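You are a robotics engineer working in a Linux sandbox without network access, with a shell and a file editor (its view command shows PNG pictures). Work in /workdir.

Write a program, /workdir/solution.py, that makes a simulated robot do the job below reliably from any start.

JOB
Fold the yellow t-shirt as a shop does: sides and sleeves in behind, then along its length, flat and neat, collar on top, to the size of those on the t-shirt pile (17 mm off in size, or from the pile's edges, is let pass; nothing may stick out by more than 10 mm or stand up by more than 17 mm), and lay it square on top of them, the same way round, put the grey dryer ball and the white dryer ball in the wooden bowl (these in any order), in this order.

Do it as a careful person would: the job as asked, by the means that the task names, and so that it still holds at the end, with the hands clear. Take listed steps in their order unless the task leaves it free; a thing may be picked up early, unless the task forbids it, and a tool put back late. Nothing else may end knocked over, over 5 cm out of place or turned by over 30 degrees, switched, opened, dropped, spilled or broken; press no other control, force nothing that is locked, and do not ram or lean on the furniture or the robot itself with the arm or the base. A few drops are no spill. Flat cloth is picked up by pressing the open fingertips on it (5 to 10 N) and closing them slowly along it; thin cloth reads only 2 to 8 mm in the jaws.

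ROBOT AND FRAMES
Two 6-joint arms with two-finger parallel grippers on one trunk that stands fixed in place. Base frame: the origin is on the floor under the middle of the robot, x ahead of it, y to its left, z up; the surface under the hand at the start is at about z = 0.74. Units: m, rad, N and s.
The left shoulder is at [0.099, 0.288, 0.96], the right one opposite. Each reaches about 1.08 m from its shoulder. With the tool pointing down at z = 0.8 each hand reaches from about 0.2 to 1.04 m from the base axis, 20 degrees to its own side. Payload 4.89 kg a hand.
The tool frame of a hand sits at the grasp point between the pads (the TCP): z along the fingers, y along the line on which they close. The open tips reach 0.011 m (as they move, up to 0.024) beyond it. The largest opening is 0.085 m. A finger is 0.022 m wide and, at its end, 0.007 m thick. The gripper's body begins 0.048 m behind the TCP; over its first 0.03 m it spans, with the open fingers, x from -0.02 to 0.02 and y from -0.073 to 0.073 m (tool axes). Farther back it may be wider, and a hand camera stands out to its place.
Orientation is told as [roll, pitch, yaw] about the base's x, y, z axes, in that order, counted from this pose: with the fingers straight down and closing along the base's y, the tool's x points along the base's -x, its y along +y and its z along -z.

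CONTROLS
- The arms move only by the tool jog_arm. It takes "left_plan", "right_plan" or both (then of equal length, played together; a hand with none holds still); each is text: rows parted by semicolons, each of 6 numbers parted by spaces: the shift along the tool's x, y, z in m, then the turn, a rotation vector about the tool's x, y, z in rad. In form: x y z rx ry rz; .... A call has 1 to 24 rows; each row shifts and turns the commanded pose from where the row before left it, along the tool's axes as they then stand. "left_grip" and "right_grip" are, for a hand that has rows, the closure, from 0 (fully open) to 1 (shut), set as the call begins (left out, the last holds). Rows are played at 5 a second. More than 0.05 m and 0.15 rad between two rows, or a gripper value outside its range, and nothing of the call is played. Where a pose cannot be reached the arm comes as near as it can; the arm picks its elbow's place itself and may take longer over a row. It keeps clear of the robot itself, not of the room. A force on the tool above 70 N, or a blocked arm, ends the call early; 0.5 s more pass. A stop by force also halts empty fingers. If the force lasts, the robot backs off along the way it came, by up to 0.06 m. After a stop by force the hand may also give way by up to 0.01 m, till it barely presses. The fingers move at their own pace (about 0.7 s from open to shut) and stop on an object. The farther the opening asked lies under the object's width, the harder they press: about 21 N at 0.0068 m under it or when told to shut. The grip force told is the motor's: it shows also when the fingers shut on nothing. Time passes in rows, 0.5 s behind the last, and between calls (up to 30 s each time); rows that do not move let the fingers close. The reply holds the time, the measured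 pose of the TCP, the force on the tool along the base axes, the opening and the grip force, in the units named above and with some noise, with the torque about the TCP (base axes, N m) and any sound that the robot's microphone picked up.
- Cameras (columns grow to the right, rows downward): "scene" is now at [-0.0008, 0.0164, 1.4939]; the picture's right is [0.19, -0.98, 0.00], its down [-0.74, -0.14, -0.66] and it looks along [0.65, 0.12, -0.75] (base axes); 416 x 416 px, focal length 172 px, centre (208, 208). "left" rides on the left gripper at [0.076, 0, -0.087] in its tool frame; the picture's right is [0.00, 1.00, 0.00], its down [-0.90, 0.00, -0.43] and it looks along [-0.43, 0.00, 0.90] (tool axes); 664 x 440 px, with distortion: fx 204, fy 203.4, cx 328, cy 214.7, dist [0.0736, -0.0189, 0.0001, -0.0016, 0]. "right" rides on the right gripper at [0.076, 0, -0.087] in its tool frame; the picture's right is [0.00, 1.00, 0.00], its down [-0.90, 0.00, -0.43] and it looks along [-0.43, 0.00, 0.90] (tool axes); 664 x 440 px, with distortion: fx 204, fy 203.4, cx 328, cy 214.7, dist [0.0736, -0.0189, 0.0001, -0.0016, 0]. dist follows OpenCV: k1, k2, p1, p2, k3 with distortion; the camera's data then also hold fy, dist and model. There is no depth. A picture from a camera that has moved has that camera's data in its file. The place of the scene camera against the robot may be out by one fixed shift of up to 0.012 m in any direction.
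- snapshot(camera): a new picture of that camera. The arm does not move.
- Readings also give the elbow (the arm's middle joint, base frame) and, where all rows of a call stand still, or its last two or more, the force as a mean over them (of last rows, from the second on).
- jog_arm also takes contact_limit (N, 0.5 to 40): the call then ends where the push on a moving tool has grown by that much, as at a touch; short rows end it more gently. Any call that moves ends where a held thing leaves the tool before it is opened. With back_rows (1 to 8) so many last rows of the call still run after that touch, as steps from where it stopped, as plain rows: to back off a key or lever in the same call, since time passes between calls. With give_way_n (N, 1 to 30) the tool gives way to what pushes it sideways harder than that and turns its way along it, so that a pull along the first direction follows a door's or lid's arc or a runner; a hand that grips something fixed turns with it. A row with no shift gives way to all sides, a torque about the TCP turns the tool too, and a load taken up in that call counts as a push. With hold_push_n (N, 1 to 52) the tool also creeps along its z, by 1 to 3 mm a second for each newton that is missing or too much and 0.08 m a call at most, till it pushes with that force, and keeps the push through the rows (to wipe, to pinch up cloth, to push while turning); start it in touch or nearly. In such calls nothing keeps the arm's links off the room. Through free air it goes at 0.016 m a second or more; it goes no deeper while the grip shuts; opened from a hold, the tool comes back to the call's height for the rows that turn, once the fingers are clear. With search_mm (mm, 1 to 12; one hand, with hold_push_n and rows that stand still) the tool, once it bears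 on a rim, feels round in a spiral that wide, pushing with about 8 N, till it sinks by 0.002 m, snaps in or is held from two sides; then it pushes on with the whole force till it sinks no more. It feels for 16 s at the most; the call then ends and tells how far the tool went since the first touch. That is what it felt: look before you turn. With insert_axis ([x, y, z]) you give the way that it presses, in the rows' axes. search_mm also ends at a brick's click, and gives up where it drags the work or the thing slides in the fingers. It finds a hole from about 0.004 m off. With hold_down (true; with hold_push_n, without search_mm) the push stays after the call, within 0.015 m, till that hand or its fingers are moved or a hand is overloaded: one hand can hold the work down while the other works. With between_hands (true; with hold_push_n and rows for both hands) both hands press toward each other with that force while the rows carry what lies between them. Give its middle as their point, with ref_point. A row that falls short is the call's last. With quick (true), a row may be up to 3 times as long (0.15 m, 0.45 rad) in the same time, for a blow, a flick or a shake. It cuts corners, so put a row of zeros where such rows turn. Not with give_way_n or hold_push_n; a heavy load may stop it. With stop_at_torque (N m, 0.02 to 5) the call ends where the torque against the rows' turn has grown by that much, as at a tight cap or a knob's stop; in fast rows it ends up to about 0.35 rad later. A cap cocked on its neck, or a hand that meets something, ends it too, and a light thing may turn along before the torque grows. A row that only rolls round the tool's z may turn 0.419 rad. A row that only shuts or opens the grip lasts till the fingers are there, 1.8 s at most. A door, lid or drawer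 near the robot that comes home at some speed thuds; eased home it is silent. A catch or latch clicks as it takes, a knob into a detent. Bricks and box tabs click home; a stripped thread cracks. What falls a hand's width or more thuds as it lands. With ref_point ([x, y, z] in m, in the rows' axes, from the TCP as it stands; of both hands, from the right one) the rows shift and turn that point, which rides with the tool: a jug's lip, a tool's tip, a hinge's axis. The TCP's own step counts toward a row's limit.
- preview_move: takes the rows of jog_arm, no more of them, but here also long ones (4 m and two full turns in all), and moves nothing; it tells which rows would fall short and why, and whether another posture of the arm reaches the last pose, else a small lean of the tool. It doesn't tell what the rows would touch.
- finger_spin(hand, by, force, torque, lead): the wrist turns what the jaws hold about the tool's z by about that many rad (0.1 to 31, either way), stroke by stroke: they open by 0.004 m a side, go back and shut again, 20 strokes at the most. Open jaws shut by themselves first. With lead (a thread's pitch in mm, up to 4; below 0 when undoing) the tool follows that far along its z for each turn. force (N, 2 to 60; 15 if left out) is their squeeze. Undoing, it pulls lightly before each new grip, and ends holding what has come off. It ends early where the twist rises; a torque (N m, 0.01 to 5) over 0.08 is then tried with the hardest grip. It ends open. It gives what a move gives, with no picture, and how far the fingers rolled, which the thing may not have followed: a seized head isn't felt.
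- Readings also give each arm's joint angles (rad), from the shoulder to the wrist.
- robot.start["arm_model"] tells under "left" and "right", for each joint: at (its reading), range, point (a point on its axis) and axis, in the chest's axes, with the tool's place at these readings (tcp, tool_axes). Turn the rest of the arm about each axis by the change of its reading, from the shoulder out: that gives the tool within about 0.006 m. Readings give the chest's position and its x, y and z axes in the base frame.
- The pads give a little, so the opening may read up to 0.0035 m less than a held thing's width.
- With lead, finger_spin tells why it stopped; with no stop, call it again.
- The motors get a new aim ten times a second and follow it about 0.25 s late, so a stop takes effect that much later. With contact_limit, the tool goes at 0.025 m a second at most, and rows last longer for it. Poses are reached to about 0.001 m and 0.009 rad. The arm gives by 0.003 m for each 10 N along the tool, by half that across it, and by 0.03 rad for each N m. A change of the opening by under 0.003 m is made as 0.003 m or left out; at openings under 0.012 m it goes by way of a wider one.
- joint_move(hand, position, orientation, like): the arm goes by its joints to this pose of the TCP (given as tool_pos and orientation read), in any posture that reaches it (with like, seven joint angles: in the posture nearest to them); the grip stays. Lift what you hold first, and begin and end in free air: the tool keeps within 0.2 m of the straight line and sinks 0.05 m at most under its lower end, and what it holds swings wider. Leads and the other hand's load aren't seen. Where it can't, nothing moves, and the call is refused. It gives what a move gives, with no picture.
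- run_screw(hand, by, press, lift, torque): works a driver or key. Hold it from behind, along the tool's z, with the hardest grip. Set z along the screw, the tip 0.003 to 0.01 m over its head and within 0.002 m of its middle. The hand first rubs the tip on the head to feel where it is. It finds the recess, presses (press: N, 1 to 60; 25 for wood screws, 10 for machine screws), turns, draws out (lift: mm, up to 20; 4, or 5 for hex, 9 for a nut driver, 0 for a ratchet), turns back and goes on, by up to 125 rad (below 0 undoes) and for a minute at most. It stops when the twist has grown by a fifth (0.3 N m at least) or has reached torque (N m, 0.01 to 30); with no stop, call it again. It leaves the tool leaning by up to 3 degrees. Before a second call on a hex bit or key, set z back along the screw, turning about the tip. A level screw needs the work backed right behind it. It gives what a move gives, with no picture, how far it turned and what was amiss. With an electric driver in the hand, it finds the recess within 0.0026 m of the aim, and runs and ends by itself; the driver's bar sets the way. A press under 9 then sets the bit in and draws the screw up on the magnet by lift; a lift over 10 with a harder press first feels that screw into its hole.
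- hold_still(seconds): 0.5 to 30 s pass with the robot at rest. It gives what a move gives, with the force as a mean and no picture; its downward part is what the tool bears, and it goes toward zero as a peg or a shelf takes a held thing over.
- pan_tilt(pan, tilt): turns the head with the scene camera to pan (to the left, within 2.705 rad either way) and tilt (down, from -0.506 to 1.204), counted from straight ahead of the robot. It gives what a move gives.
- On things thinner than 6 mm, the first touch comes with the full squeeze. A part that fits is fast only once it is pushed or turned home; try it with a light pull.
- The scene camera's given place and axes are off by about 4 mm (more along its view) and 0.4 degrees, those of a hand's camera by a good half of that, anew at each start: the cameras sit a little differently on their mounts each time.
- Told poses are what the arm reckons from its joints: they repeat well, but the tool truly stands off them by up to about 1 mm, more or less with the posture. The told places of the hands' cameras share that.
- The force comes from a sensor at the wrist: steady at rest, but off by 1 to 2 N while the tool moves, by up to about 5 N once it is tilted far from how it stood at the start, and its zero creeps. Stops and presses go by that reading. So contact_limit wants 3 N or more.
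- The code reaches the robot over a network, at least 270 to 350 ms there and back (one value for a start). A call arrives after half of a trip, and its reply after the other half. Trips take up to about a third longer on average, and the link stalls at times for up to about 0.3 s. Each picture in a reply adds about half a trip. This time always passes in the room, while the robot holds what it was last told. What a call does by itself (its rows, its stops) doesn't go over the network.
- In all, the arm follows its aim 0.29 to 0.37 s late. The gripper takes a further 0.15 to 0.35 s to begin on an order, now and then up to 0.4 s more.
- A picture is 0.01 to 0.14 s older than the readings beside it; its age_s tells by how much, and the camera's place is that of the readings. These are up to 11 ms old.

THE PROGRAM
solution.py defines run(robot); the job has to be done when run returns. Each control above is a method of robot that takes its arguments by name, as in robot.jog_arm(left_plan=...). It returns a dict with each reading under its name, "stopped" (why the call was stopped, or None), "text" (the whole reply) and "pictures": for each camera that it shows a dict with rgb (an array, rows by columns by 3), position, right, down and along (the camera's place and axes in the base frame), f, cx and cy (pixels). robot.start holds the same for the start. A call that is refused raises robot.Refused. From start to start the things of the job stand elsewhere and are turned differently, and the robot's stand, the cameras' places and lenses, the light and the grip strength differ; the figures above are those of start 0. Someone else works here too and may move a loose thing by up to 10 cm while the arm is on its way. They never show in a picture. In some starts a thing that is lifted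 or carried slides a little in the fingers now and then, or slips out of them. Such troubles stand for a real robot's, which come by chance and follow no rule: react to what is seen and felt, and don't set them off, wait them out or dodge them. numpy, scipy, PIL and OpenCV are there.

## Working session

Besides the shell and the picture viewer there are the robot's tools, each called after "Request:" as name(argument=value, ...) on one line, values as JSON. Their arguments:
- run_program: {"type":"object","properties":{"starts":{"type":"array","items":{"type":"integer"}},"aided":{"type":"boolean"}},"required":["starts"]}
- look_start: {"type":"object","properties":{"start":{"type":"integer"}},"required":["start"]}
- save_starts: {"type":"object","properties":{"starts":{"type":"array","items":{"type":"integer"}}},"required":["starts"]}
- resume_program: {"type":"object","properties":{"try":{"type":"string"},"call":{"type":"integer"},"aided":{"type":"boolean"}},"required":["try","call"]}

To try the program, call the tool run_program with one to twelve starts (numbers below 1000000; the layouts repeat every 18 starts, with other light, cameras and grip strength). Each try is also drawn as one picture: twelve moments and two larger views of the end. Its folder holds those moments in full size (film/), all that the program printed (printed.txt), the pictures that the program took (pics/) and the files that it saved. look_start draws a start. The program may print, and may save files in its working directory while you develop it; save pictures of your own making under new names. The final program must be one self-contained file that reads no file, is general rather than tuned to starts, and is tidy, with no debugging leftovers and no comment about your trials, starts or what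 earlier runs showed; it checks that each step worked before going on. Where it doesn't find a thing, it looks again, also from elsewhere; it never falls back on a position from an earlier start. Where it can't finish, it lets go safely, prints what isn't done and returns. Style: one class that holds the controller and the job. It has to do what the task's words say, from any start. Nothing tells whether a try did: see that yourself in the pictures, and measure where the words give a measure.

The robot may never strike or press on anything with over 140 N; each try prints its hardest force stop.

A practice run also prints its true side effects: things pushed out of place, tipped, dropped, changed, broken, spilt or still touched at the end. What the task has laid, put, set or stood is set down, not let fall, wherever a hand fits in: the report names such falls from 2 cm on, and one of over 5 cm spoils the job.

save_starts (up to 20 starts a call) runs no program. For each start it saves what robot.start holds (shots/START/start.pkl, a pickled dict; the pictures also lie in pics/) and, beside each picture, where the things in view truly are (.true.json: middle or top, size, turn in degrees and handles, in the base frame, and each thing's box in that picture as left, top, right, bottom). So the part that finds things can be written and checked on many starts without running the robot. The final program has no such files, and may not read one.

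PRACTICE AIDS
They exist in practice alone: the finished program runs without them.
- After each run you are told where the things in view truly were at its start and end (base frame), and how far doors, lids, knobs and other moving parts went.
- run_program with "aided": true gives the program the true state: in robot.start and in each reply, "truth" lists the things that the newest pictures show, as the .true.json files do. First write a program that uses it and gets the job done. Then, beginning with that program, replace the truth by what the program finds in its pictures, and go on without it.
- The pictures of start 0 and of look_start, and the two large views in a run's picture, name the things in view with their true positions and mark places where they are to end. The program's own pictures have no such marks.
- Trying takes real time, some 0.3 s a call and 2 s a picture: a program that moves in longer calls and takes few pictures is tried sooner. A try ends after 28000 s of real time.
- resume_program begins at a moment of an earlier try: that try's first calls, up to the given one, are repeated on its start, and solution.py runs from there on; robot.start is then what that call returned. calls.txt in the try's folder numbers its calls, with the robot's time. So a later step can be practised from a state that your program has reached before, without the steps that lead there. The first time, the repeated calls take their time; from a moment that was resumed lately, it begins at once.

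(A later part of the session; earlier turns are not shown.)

```bash
cd /workdir; cat src/b_control.py
```

```text
class ShirtJob:
    """Drives both arms and their cameras, and does the job with them."""

    def __init__(self, robot):
        self.robot, self.reply = robot, robot.start
        self.table = 0.74
        self.things = {}
        self.arms = {hand: self.read_arm(hand) for hand in HANDS}
        self.opening = dict.fromkeys(HANDS, JAW)
        self.aim, self.frame = dict.fromkeys(HANDS, np.zeros(6)), {}
        self.take_measured_poses()
        self.pattern, self.pattern_normals = resampled(np.vstack([HALF_PATTERN, HALF_PATTERN[::-1] * [-1, 1]]), 0.003)
        grid = np.stack(np.meshgrid(np.arange(-120, 121), np.arange(-45, 196), indexing='ij'), -1) * 0.004
        self.nearest_in_pattern = cKDTree(self.pattern).query(grid)[1]

    # ---- Model of the arms ----

    def read_arm(self, hand):
        """Link lengths of an arm, and the place and axes of its camera in the tool frame."""
        start = self.robot.start
        model, picture = start['arm_model'][hand], start['pictures'][hand]
        point, axis = np.add(model['point'], start['chest position']), np.array(model['axis'])
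        tcp, axes = self.measured_frame(hand)
        return SimpleNamespace(
            base=point[0], offset=(point[6] - point[0]) @ axis[1], link=abs((point[6] - point[5]) @ axis[5]),
            upper=norm(np.cross(point[3] - point[1], axis[1])), fore=norm(np.cross(point[4] - point[3], axis[1])),
            tool=abs((np.add(model['tcp'], start['chest position']) - point[5]) @ axis[6]),
            camera=(picture['position'] - tcp) @ axes,
            camera_axes=np.array([picture[name] for name in ('right', 'down', 'along')]) @ axes)

    @staticmethod
    def finger_drop(axes, opening):
        """How far the fingertips' lowest corner lies below the TCP."""
        length = np.interp(opening, [0.025, 0.042, 0.059, JAW], [TIP, 0.022, 0.019, 0.0107])
        return np.abs(axes[..., 2, :]) @ [0.011, opening / 2 + 0.007, length]

    def frames(self, poses, opening):
        """TCP positions and tool axes of poses."""
        poses = np.atleast_2d(poses)
        lean = Rotation.from_rotvec(np.c_[left_of(poses[:, 4:]), np.zeros(len(poses))])
        axes = (lean * Rotation.from_rotvec(poses[:, 3:4] * UP)).as_matrix() @ TOOL_DOWN
        return np.c_[poses[:, :2] - TIP * axes[:, :2, 2], poses[:, 2] + self.finger_drop(axes, opening)], axes

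    def measured_frame(self, hand):
        axes = Rotation.from_euler('xyz', self.reply[hand + '_orientation']).as_matrix() @ TOOL_DOWN
        return np.array(self.reply[hand + '_tool_pos'], float), axes

    def take_measured_poses(self):
        for hand in HANDS:
            tcp, axes = self.frame[hand] = self.measured_frame(hand)
            lean = -unit(axes[:2, 2]) * np.arccos(min(-axes[2, 2], 1.0))
            yaw = angle_of(Rotation.from_rotvec([*left_of(-lean), 0]).apply(-axes[:, 0]))
            yaw = self.aim[hand][3] + wrapped(yaw - self.aim[hand][3])
            self.aim[hand] = np.r_[tcp[:2] + TIP * axes[:2, 2], tcp[2] - self.finger_drop(axes, self.opening[hand]),
                                   yaw, lean]

    def posture(self, hand, poses, opening):
        """For each pose: the least margin to the arm's limits and the room, and the arm's capsules."""
        arm, poses = self.arms[hand], np.atleast_2d(poses)
        tcp, axes = self.frames(poses, opening)
        x, y, z = axes.transpose(2, 0, 1)
        wrist = tcp - arm.tool * z
        out = (wrist - arm.base)[:, :2]
        swing = angle_of(out) - np.arcsin(arm.offset / np.maximum(norm(out), abs(arm.offset) + 1e-6))
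        along = np.c_[heading(swing), np.zeros(len(poses))]
        beside = np.cross(UP, along)
        link = unit(np.cross(z, beside))
        knee = wrist - arm.link * link
        fore_end = knee - arm.offset * beside
        far, high = dot(fore_end - arm.base, along), fore_end[:, 2] - arm.base[2]
        span = np.hypot(far, high)
        lift = np.arctan2(high, far) + np.arccos(
            np.clip((arm.upper ** 2 + span ** 2 - arm.fore ** 2) / (2 * arm.upper * span), -1, 1))
        elbow = arm.base + arm.upper * (np.cos(lift)[:, None] * along + np.sin(lift)[:, None] * UP)
        roll = np.arctan2(dot(np.cross(link, x), z), -dot(link, x))
        inner, base = arm.offset * beside, np.broadcast_to(arm.base, tcp.shape)
        capsules = (
            np.stack([wrist - 0.02 * z, tcp - 0.05 * z, tcp - 0.065 * z - 0.05 * y, tcp - 0.095 * z, knee,
                      fore_end - 0.15 * inner, elbow], 1),
            np.stack([tcp - 0.11 * z, tcp + 0.01 * z, tcp - 0.065 * z + 0.05 * y, tcp + 0.08 * x - 0.095 * z, wrist,
                      knee, fore_end], 1),
            np.array([0.048, 0.025, 0.025, 0.03, 0.048, 0.048, 0.05]))
        own_hand = (capsules[0][:, :5], capsules[1][:, :5], capsules[2][:5])
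        shoulder = (np.stack([base + inner, base - 0.15 * UP], 1), np.stack([elbow + inner, base], 1),
                    np.array([0.065, 0.075]))
        stand = norm(np.maximum(own_hand[1][..., ::2] - [0.17, 0.80], 0)) - own_hand[2]
        margins = [arm.upper + arm.fore - span - 0.012, capsule_gap(own_hand, shoulder) - 0.025, stand.min(1) - 0.015,
                   0.1 * (2.85 - np.abs(roll)), 2.0 - np.abs(poses[:, 3] - swing - roll),
                   0.1 * (0.9 - np.abs(dot(z, beside))), 1.6 - norm(poses[:, 4:]),
                   self.room_margin(tcp, axes, opening, np.stack([wrist, knee, fore_end], 1))]
        return np.min(margins, 0), capsules

    def room_margin(self, tcp, axes, opening, joints):
        """How far a hand and its wrist joints stay off the table and the things on it."""
        quarter = np.array([[0.011, opening / 2 + 0.007, TIP], [0.011, opening / 2 + 0.018, -0.015],
                            [0.02, 0.052 + opening / 4, -0.048], [0.03, 0.072, -0.078], [0.04, 0.04, -0.12]])
        hull = np.vstack([(quarter[:, None] * [[1, 1, 1], [1, -1, 1], [-1, 1, 1], [-1, -1, 1]]).reshape(-1, 3),
                          [[0.1, 0.025, -0.07], [0.1, -0.025, -0.07]]])
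        points = np.concatenate([tcp[:, None] + hull @ axes.transpose(0, 2, 1), joints], 1)
        above = np.r_[np.full(8, -0.03), np.full(14, 0.005), np.full(3, 0.06)]
        aside = np.r_[np.zeros(22), np.full(3, 0.06)]
        margin = points[..., 2] - self.table - above
        for thing in self.things.values():
            offset = (points[..., :2] - thing.middle) @ np.array([thing.axis, left_of(thing.axis)]).T
            distance = norm(np.maximum(np.abs(offset) - thing.half, 0)) - thing.radius
            margin = np.minimum(margin, np.maximum(distance - aside, points[..., 2] - thing.top - above))
        return margin.min(1)

    # ---- Planning ----

    def settle(self, wanted, before, opening, leant=None, leans=None):
        """The least further leans that make the wanted poses possible for both arms at once."""
        options = []
        for hand in HANDS:
            extra = np.zeros((1, 2)) if hand not in wanted else leans[hand] if leans else LEANS
            poses = wanted.get(hand, before[hand]) + np.c_[np.zeros((len(extra), 4)), extra]
            margin, capsules = self.posture(hand, poses, opening)
            cost = dot(extra, extra) + (0.5 * norm(extra - leant[hand]) ** 2 if leant and hand in wanted else 0)
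            options.append((poses, np.where((margin > 0.004) | (hand not in wanted), cost, np.inf), capsules))
        (left, left_cost, left_parts), (right, right_cost, right_parts) = options
        total = left_cost[:, None] + right_cost
        order = np.argsort(total, axis=None)[:min(np.isfinite(total).sum(), 2500)]
        for batch in np.split(order, [1, 40, 300, 1000]):
            i, j = np.unravel_index(batch, total.shape)
            apart = capsule_gap((left_parts[0][i], left_parts[1][i], left_parts[2]),
                                (right_parts[0][j], right_parts[1][j], right_parts[2])) > 0.02
            if apart.any():
                i, j = i[apart][0], j[apart][0]
                return {'left': left[i], 'right': right[j]}, total[i, j]
        return None, np.inf

    def plan(self, legs, start):
        """Rows of poses for each leg, and a cost for the leaning they need; (None, inf) if impossible."""
        now, wanted, leant = dict(start), dict(start), dict.fromkeys(HANDS, np.zeros(2))
        planned, cost = [], 0.0
        for leg in legs:
            change = {hand: goal - wanted[hand] for hand, goal in leg.goals.items()}
            parts = int(max(norm(c[:3]) + 0.15 * norm(c[3:]) for c in change.values()) / 0.12) + 1
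            keys = [now]
            for part in range(1, parts + 1):
                on_way = {hand: wanted[hand] + change[hand] * part / parts for hand in change}
                if leg.exact and part == parts:
                    key = {**now, **on_way}
                else:
                    key, extra = self.settle(on_way, now, leg.opening, leant)
                    if key is None:
                        return None, np.inf
                    cost += extra / parts
                leant.update({hand: (key[hand] - on_way[hand])[4:] for hand in change})
                keys.append(key)
            wanted.update(leg.goals)
            now = keys[-1]
            rows = self.rows_through(keys, leg)
            if not self.is_clear(rows, leg, keys[0]):
                return None, np.inf
            planned.append((rows, leg.opening))
        return planned, cost

    @staticmethod
    def rows_through(keys, leg):
        """Evenly timed poses along a line of key poses, for the hands that the leg moves."""
        lines = {hand: np.array([key[hand] for key in keys]) for hand in leg.goals}
        turn_per_row = np.clip(3 * leg.step, 0.13, 0.38)
        steps = [np.diff(line, axis=0) for line in lines.values()]
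        times = np.max([np.maximum(norm(s[:, :3]) / leg.step, norm(s[:, 3:]) / turn_per_row) for s in steps], 0)
        times = np.r_[0, np.cumsum(times + 1e-6)]
        count = int(np.ceil(times[-1]))
        at = np.r_[np.arange(1, count + 1) / count, np.ones(leg.rest)] * times[-1]
        return {hand: np.stack([np.interp(at, times, column) for column in line.T], 1) for hand, line in lines.items()}

    def is_clear(self, rows, leg, start):
        """Whether rows keep within the limits, or at least get no worse than the pose they begin at."""
        count = len(next(iter(rows.values())))
        capsules = []
        for hand in HANDS:
            poses = np.vstack([start[hand], rows.get(hand, np.tile(start[hand], (count, 1)))])
            margin, parts = self.posture(hand, poses, leg.opening)
            if margin[1:].min() < min(-0.006, margin[0] - 0.002):
                return False
            capsules.append(parts)
        gaps = capsule_gap(*capsules)
        return gaps[1:].min() >= min(0.008, gaps[0] - 0.002)

    def parked(self, hand, near):
        """A wanted pose on the hand's own side of a place, out of the other's way and view."""
        side = np.sign(self.arms[hand].base[1])
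        return np.array([np.clip(near[0], 0.45, 0.6), side * np.clip(side * near[1] + 0.5, 0.15, 0.65), self.table + 0.25, 0, 0, 0])

    def route(self, goals, opening):
        """A plan that takes the hands through free air to these poses, or None."""
        def raised(poses):
            return {hand: np.r_[pose[:2], max(pose[2], self.table + 0.2), pose[3:]] for hand, pose in poses.items()}

        def legs(*stops):
            return [Leg(stop, 0.12, opening, 0, all(stop[hand] is goals.get(hand) for hand in stop)) for stop in stops]

        home = {hand: np.r_[0.5, self.arms[hand].base[1], self.table + 0.3, 0, 0, 0] for hand in goals}
        ways = [legs(goals), legs(raised({hand: self.aim[hand] for hand in goals}), raised(goals), goals)]
        for order in itertools.permutations(goals):
            ways.append(legs(*[{hand: goals[hand]} for hand in order]))
        ways.append(legs(home, raised(goals), goals))
        for order in itertools.permutations(goals):
            ways.append(legs(home, *[stop for hand in order for stop in (raised({hand: goals[hand]}), {hand: goals[hand]})]))
        return next(filter(None, (self.plan(way, self.aim)[0] for way in ways)), None)

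    # ---- Moving ----

    def play(self, planned, **options):
        """Play planned legs, as few calls as the rows and openings allow. Raises Halted at a stop."""
        for opening, group in itertools.groupby(planned, key=lambda leg: leg[1]):
            group = [rows for rows, _ in group]
            lines = {hand: [self.aim[hand]] for hand in HANDS if any(hand in rows for rows in group)}
            for rows in group:
                count = len(next(iter(rows.values())))
                for hand, line in lines.items():
                    line.extend(rows.get(hand, [line[-1]] * count))
            total = len(next(iter(lines.values()))) - 1
            for chunk in np.array_split(np.arange(1, total + 1), -(-total // 24)):
                self.jog({hand: np.array(line)[chunk] for hand, line in lines.items()}, opening, options)

    def jog(self, rows, opening, options):
        arguments = dict(options)
        for hand, poses in rows.items():
            tcp, axes = self.frames(poses, opening)
            tcp, axes = np.vstack([self.frame[hand][0], tcp]), np.concatenate([self.frame[hand][1][None], axes])
            back = axes[:-1].transpose(0, 2, 1)
            shifts = (back @ np.diff(tcp, axis=0)[..., None])[..., 0]
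            turns = Rotation.from_matrix(back @ axes[1:]).as_rotvec()
            arguments[hand + '_plan'] = '; '.join(' '.join('%.5f' % v for v in row) for row in np.c_[shifts, turns])
            if norm(shifts).max() > 0.0495 or norm(turns).max() > 0.149:
                arguments['quick'] = True
            if opening != self.opening[hand]:
                arguments[hand + '_grip'] = self.closure(opening)
            self.aim[hand], self.frame[hand], self.opening[hand] = poses[-1], (tcp[-1], axes[-1]), opening
        self.reply = self.robot.jog_arm(**arguments)
        if self.reply['stopped'] or 'short by' in self.reply['text']:
            self.take_measured_poses()
            raise Halted(self.reply['stopped'] or 'a pose was out of reach')

    @staticmethod
    def closure(opening):
        return float(np.clip(1 - opening / JAW, 0, 1))

    def shift(self, hands, by, step, opening, rest=0, **options):
        """Move hands straight by a shift (one for all, or one for each hand), as they are turned."""
        goals = {hand: self.aim[hand] + np.r_[by[hand] if isinstance(by, dict) else by, 0, 0, 0] for hand in hands}
        self.play([(self.rows_through([self.aim, goals], Leg(goals, step, opening, rest)), opening)], **options)

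    def push_up(self, hand):
        return self.reply[hand + '_wrist_force'][2]

    # ---- Looking ----

    def view_poses(self, hand, region):
        """Poses from which a hand's camera sees all points of a region clear of its fingers, best first."""
        arm = self.arms[hand]
        middle = np.r_[(region.min(0) + region.max(0)) / 2, self.table]
        turns = np.array([np.r_[yaw, lean] for yaw in np.arange(-8, 9) * np.pi / 8 for lean in LEANS[:61]])
        tcp, axes = self.frames(np.c_[np.zeros((len(turns), 3)), turns], JAW)
        camera_axes = arm.camera_axes @ axes.transpose(0, 2, 1)
        sight = unit(camera_axes[:, 2] - 0.33 * camera_axes[:, 1])
        found = []
        for distance in np.arange(0.24, 0.72, 0.04):
            camera = middle - distance * sight
            seen = (np.c_[region, np.full(len(region), self.table)] - camera[:, None]) @ camera_axes.transpose(0, 2, 1)
            across, down = seen[..., 0] / seen[..., 2], seen[..., 1] / seen[..., 2]
            good = ((np.abs(across) < 1.2) & (down > -0.96) & (down < 0.13) & (seen[..., 2] > 0)).all(1)
            poses = np.c_[camera - axes @ arm.camera - tcp, turns]
            cost = distance + 0.8 * norm(sight[:, :2]) ** 2 + 0.03 * np.abs(turns[:, 0] - self.aim[hand][3])
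            found.append(np.c_[poses, cost][good & (poses[:, 2] > self.table + 0.12)])
        found = np.vstack(found)
        found = found[np.argsort(found[:, 6])[:1500]]
        return found[self.posture(hand, found[:, :6], JAW)[0] > 0.01] if len(found) else found

    def look(self, region, hand=None):
        """Take a picture of a region of the table, with the other hand out of the way."""
        region = cv2.convexHull(np.float32(region))[:, 0].astype(float)
        middle = region.mean(0)
        options = [(option[6] + 0.3 * ((h == 'left') != (middle[1] > 0.2)), h, option[:6])
                   for h in ([hand] if hand else HANDS) for option in self.view_poses(h, region)[:40:4]]
        for _, hand, pose in sorted(options, key=lambda option: option[0]):
            other = HANDS[hand == 'left']
            goals = self.settle({other: self.parked(other, middle)}, {**self.aim, hand: pose}, JAW)[0]
            way = goals and self.route(goals, JAW)
            if way:
                self.play(way + self.plan([Leg(goals, 0.1, JAW, 0, True)], goals)[0])
                return self.robot.snapshot(camera=hand)['pictures'][hand]
        raise Halted('no camera can be brought over the place')

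    def top_view(self, picture, middle, half, height):
        """A picture as seen from above on a level over the table (rows along x, columns along y),
        which of its pixels are clear of the fingers, and the place of its first pixel."""
        steps = np.arange(-int(half / CELL), int(half / CELL) + 1) * CELL
        grid = np.stack(np.meshgrid(middle[0] + steps, middle[1] + steps, [self.table + height], indexing='ij'), -1)[:, :, 0]
        column, row = project(picture, grid).astype(np.float32).transpose(2, 0, 1)
        clear = (column > 0) & (column < picture['rgb'].shape[1] - 1) & (row > 0) & (row < picture['cy'] + 0.16 * picture['f'])
        return cv2.remap(picture['rgb'], column, row, cv2.INTER_LINEAR), clear, grid[0, 0, :2]
```

```bash
cd /workdir; cat src/c_cloth.py
```

```text
    # ---- Seeing the shirt ----

    def outline(self, picture, middle, height=0.005):
        """The yellow shirt's outline in a picture, or None."""
        view, clear, origin = self.top_view(picture, middle, 0.5, height)
        hue, saturation, value = cv2.split(cv2.cvtColor(cv2.GaussianBlur(view, (0, 0), 1.0), cv2.COLOR_RGB2HSV))
        yellow = (hue >= 20) & (hue <= 38) & (saturation > 95) & (value > 50)
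        red = ((hue < 5) | (hue > 172)) & (saturation > 110) & (value > 70)
        mask = cv2.morphologyEx(yellow.astype(np.uint8), cv2.MORPH_OPEN, np.ones((3, 3), np.uint8))
        loop = max(cv2.findContours(mask, cv2.RETR_EXTERNAL, cv2.CHAIN_APPROX_NONE)[0], key=cv2.contourArea, default=None)
        if loop is None or cv2.contourArea(loop) * CELL ** 2 < 0.004:
            return None
        inside = cv2.drawContours(np.zeros_like(mask), [loop], -1, 1, -1)
        points = origin + loop[:, 0, ::-1] * CELL
        edge, normals = resampled(np.mean([np.roll(points, k, 0) for k in range(-2, 3)], 0), 0.003)
        return SimpleNamespace(
            edge=edge, normals=normals, area=inside.sum() * CELL ** 2, middle=origin + np.argwhere(inside).mean(0) * CELL,
            shows_print=(red & (inside > 0)).sum() * CELL ** 2 > 0.0006,
            whole=clear[cv2.dilate(inside, np.ones((5, 5), np.uint8)) > 0].all())

    def see_shirt(self, expected, margin=0.04, height=0.005, hand=None):
        """The shirt's whole outline, looked for round the expected points, and then farther out."""
        for _ in range(4):
            region = (np.asarray(expected)[:, None] + margin * heading(np.arange(8) * np.pi / 4)).reshape(-1, 2)
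            shirt = self.outline(self.look(region, hand), region.mean(0), height)
            if shirt and shirt.whole:
                return shirt
            expected, margin = (shirt.edge[::4], 0.07) if shirt else (expected, margin + 0.08)
        raise Halted('the yellow t-shirt is not in sight')

    @staticmethod
    def corners(edge, reach=8):
        """Indices of an outline's convex corners, and the directions in which they point."""
        back, forth = unit(edge - np.roll(edge, reach, 0)), unit(np.roll(edge, -reach, 0) - edge)
        bend = np.arctan2(dot(left_of(back), forth), dot(back, forth))
        peak = (bend > min(0.5, bend.max() - 1e-6)) & (bend >= np.max([np.roll(bend, k) for k in range(-reach, reach + 1)], 0))
        return np.flatnonzero(peak), unit(back - forth)[peak]

    def fit_pattern(self, shirt):
        """Lay the flat shirt's pattern, a little sheared if need be, on as much of the outline as it matches.

        Adds place (pattern point -> table), score (about the matched length) and miss (for each pattern point).
        """
        maps = []
        for (i, own), (j, its), extra in itertools.product(zip(*self.corners(shirt.edge)), zip(*self.corners(self.pattern)),
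                                                           (-0.4, -0.13, 0.13, 0.4)):
            x = heading(angle_of(its) - angle_of(own) + extra)
            turn = np.array([x, left_of(x)])
            maps.append(np.vstack([turn, self.pattern[j] - (shirt.edge[i] - shirt.middle) @ turn]))
        maps, normals = np.array(maps), shirt.normals[::3]
        points = np.c_[shirt.edge[::3] - shirt.middle, np.ones(len(normals))]
        for width in np.r_[np.geomspace(0.04, 0.01, 12), np.full(4, 0.01)]:
            at = points @ maps
            cell = np.clip(np.rint(at / 0.004).astype(int) + [120, 45], 0, 240)
            near = self.nearest_in_pattern[cell[..., 0], cell[..., 1]]
            off, way = at - self.pattern[near], self.pattern_normals[near]
            weight = np.exp(-dot(off, off) / width ** 2) * (dot(normals @ maps[:, :2], way) > 0.75)
            x = unit(maps[:, 0] - left_of(maps[:, 1]))
            strain = (maps[:, :2] - np.stack([x, left_of(x)], 1)).reshape(-1, 4)
            score = 0.009 * (weight.sum(1) - 2 * (dot(off, way) > 0.025).sum(1)) - 2 * dot(strain, strain)
            slopes = (points[:, :, None] * way[:, :, None]).reshape(len(maps), -1, 6)
            weighted = (slopes * weight[..., None]).transpose(0, 2, 1)
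            pull = weighted @ dot(off, way)[..., None] + 0.03 * np.c_[strain, np.zeros((len(maps), 2))][..., None]
            maps = maps - np.linalg.solve(weighted @ slopes + np.diag([0.03] * 4 + [0.3] * 2), pull).reshape(-1, 3, 2)
            maps = maps[np.argsort(-score)[:max(len(maps) * 4 // 5, 4)]]
        back, origin = np.linalg.inv(maps[0, :2]), maps[0, 2]
        shirt.place = lambda point: shirt.middle + (np.asarray(point) - origin) @ back
        shirt.score, shirt.across, shirt.along = score.max(), unit(back[0]), unit(back[1])
        shirt.miss = cKDTree(shirt.edge).query(shirt.place(self.pattern))[0]
        return shirt

    def shows(self, shirt, point, radius=0.05):
        """The share of the pattern round one of its points that the outline matches."""
        return (shirt.miss[norm(self.pattern - point) < radius] < 0.012).mean()

    @staticmethod
    def edge_along(shirt, point, way):
        """The place nearest to a point where the outline crosses the line from it along a direction."""
        offset = shirt.edge - point
        rank = np.abs(offset @ left_of(way)) + 0.02 * np.abs(offset @ way) + (shirt.normals @ way < 0.1)
        return point + way * (offset[rank.argmin()] @ way)

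    @staticmethod
    def tip_pinch(shirt, index, depth=0.02):
        """A pinch just inside a tip of the outline, closing across it."""
        tip = shirt.edge[index]
        inward = unit(shirt.edge[norm(shirt.edge - tip) < 0.04].mean(0) - tip - 0.002 * shirt.normals[index])
        return Pinch(tip + depth * inward, left_of(inward))

    # ---- Handling cloth ----

    def plan_handling(self, pinches, stations, opening=GATHER):
        """The best choice of hands and wrist turns for pinching cloth and taking it along stations."""
        best = None
        for hands, flips in itertools.product(itertools.permutations(HANDS, len(pinches)),
                                              itertools.product((0, np.pi), repeat=len(pinches))):
            wanted, leans = {}, {}
            for hand, pinch, flip in zip(hands, pinches, flips):
                outward = angle_of(pinch.point - self.arms[hand].base[:2])
                yaw = outward + wrapped(angle_of(pinch.across) - np.pi / 2 + flip - outward)
                wanted[hand] = np.r_[pinch.point, self.table + self.surface(pinch.point), yaw, pinch.lean]
                leans[hand] = np.arange(-7, 8)[:, None] * 0.1 * left_of(pinch.across)
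            for hand in set(HANDS) - set(hands):
                wanted[hand], leans[hand] = self.parked(hand, pinches[0].point), LEANS
            down, cost = self.settle(wanted, self.aim, opening, leans=leans)
            cost = 4 * cost + 0.01 * sum(abs(wanted[hand][3] - self.aim[hand][3]) for hand in hands)
            cost += sum(max(-np.sign(self.arms[hand].base[1]) * down[hand][1] - 0.1, 0) for hand in hands)
            if cost > (best.cost if best else 1e3):
                continue
            legs = [Leg({hand: np.r_[point, self.table + s.height, down[hand][3] + s.turn,
                                     down[hand][4:] @ [heading(s.turn), left_of(heading(s.turn))] + s.lean]
                         for hand, point in zip(hands, s.points)}, s.step, s.opening, s.rest) for s in stations]
            held = dict(down)
            for hand, pinch in zip(hands, pinches):
                held[hand] = down[hand] + np.r_[pinch.slide, 0, 0, 0, 0]
            carry, extra = self.plan(legs, held)
            if cost + extra >= (best.cost if best else 1e3):
                continue
            over = self.settle({hand: down[hand] + [0, 0, 0.09, 0, 0, 0] for hand in hands}, down, opening)[0]
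            way = over and self.route(over, opening)
            descent = way and self.plan([Leg({hand: down[hand] + [0, 0, 0.02, 0, 0, 0] for hand in hands},
                                             0.045, opening, 2, True)], over)[0]
            if descent:
                best = SimpleNamespace(cost=cost + extra, hands=hands, approach=way + descent, carry=carry,
                                       opening=opening, slides={hand: p.slide for hand, p in zip(hands, pinches)})
        return best

    def surface(self, point):
        """Height over the table of what cloth lies on at a point."""
        pile = self.things.get('pile')
        on_pile = pile and (np.abs((point - pile.middle) @ np.array([pile.axis, left_of(pile.axis)]).T) < pile.half).all()
        return pile.top - self.table if on_pile else 0.0

    def pinch_up(self, handling):
        """Press the open fingertips on the cloth and shut them along it."""
        hands, opening = handling.hands, handling.opening
        self.play(handling.approach)
        zero = {hand: self.push_up(hand) for hand in hands}
        self.shift(hands, [0, 0, -0.0195], 0.01, opening, rest=2)
        for _ in range(5):
            force = {hand: self.push_up(hand) - zero[hand] for hand in hands}
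            if all(3 < f < 12 for f in force.values()):
                break
            self.shift(hands, {hand: [0, 0, (f - 6.5) * 0.0003] for hand, f in force.items()}, 0.01, opening, rest=2)
        self.shift(hands, {hand: np.r_[handling.slides[hand], (force[hand] - 9) * 0.0003] for hand in hands}, 0.007, 0.0, rest=3)
        if min(self.reply[hand + '_grip_width'] for hand in hands) < 0.0012:
            raise Halted('the fingers shut on nothing')

    def handle(self, handling):
        """Pinch, carry and let go as planned. False if the cloth had to be put down on the way."""
        try:
            self.pinch_up(handling)
            self.play(handling.carry)
            return True
        except Halted as reason:
            print('Handling the shirt was broken off:', reason)
            self.put_down()
            return False

    def put_down(self):
        """Lower whatever the hands hold to what lies below, let go and lift the hands clear."""
        holding = [hand for hand in HANDS if self.opening[hand] == 0]
        low = [hand for hand in HANDS if hand in holding or self.aim[hand][2] < self.table + 0.1]
        for hands, height, opening in ((holding, 0.03, 0.0), (holding, 0.03, GATHER), (low, 0.14, GATHER)):
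            goals = {hand: np.r_[self.aim[hand][:2], self.table + self.surface(self.aim[hand][:2]) + height, self.aim[hand][3:]]
                     for hand in hands}
            try:
                self.play(goals and self.plan([Leg(goals, 0.045, opening, 2)], self.aim)[0] or [])
            except Halted:
                continue

    @staticmethod
    def lay_stations(held, ends, way, length, drag=0.06, tilt=0.4, surface=0.0, turn=0.0):
        """Stations that lift cloth till it hangs free and lay it out behind the hands as they go one way."""
        held, ends = np.asarray(held), np.asarray(ends)
        spread, end_spread = held - held.mean(0), ends - ends.mean(0)
        if len(held) > 1:
            turn = wrapped(angle_of(end_spread[0]) - angle_of(spread[0]))
        hang = ends.mean(0) - way * (length + drag)

        def on_way(share):
            size = norm(spread) + share * (norm(end_spread) - norm(spread))
            return held.mean(0) + share * (hang - held.mean(0)) + size[:, None] * heading(angle_of(spread) + share * turn)

        top = surface + length + 0.015
        return [Station(held, 0.04 + surface), Station(on_way(0.25), 0.75 * top, 0.25 * turn, step=0.06),
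                Station(on_way(0.6), top, 0.6 * turn, step=0.06), Station(on_way(1.0), top, turn, step=0.06, rest=2),
                Station(ends - 0.05 * way, surface + 0.045, turn, tilt * way),
                Station(ends, surface + 0.004, turn, tilt * way, 0.03)]

    @staticmethod
    def leave_stations(last, way, opening=0.024, back=0.035, rise=0.004):
        """Stations that open the fingers and draw them off the cloth's edge, which they stroke flat."""
        last = last._replace(opening=opening, step=0.02)
        clear = last._replace(points=last.points + back * way, height=last.height + rise)
        return [last._replace(rest=2), clear, clear._replace(height=last.height + 0.1, step=0.045)]
```

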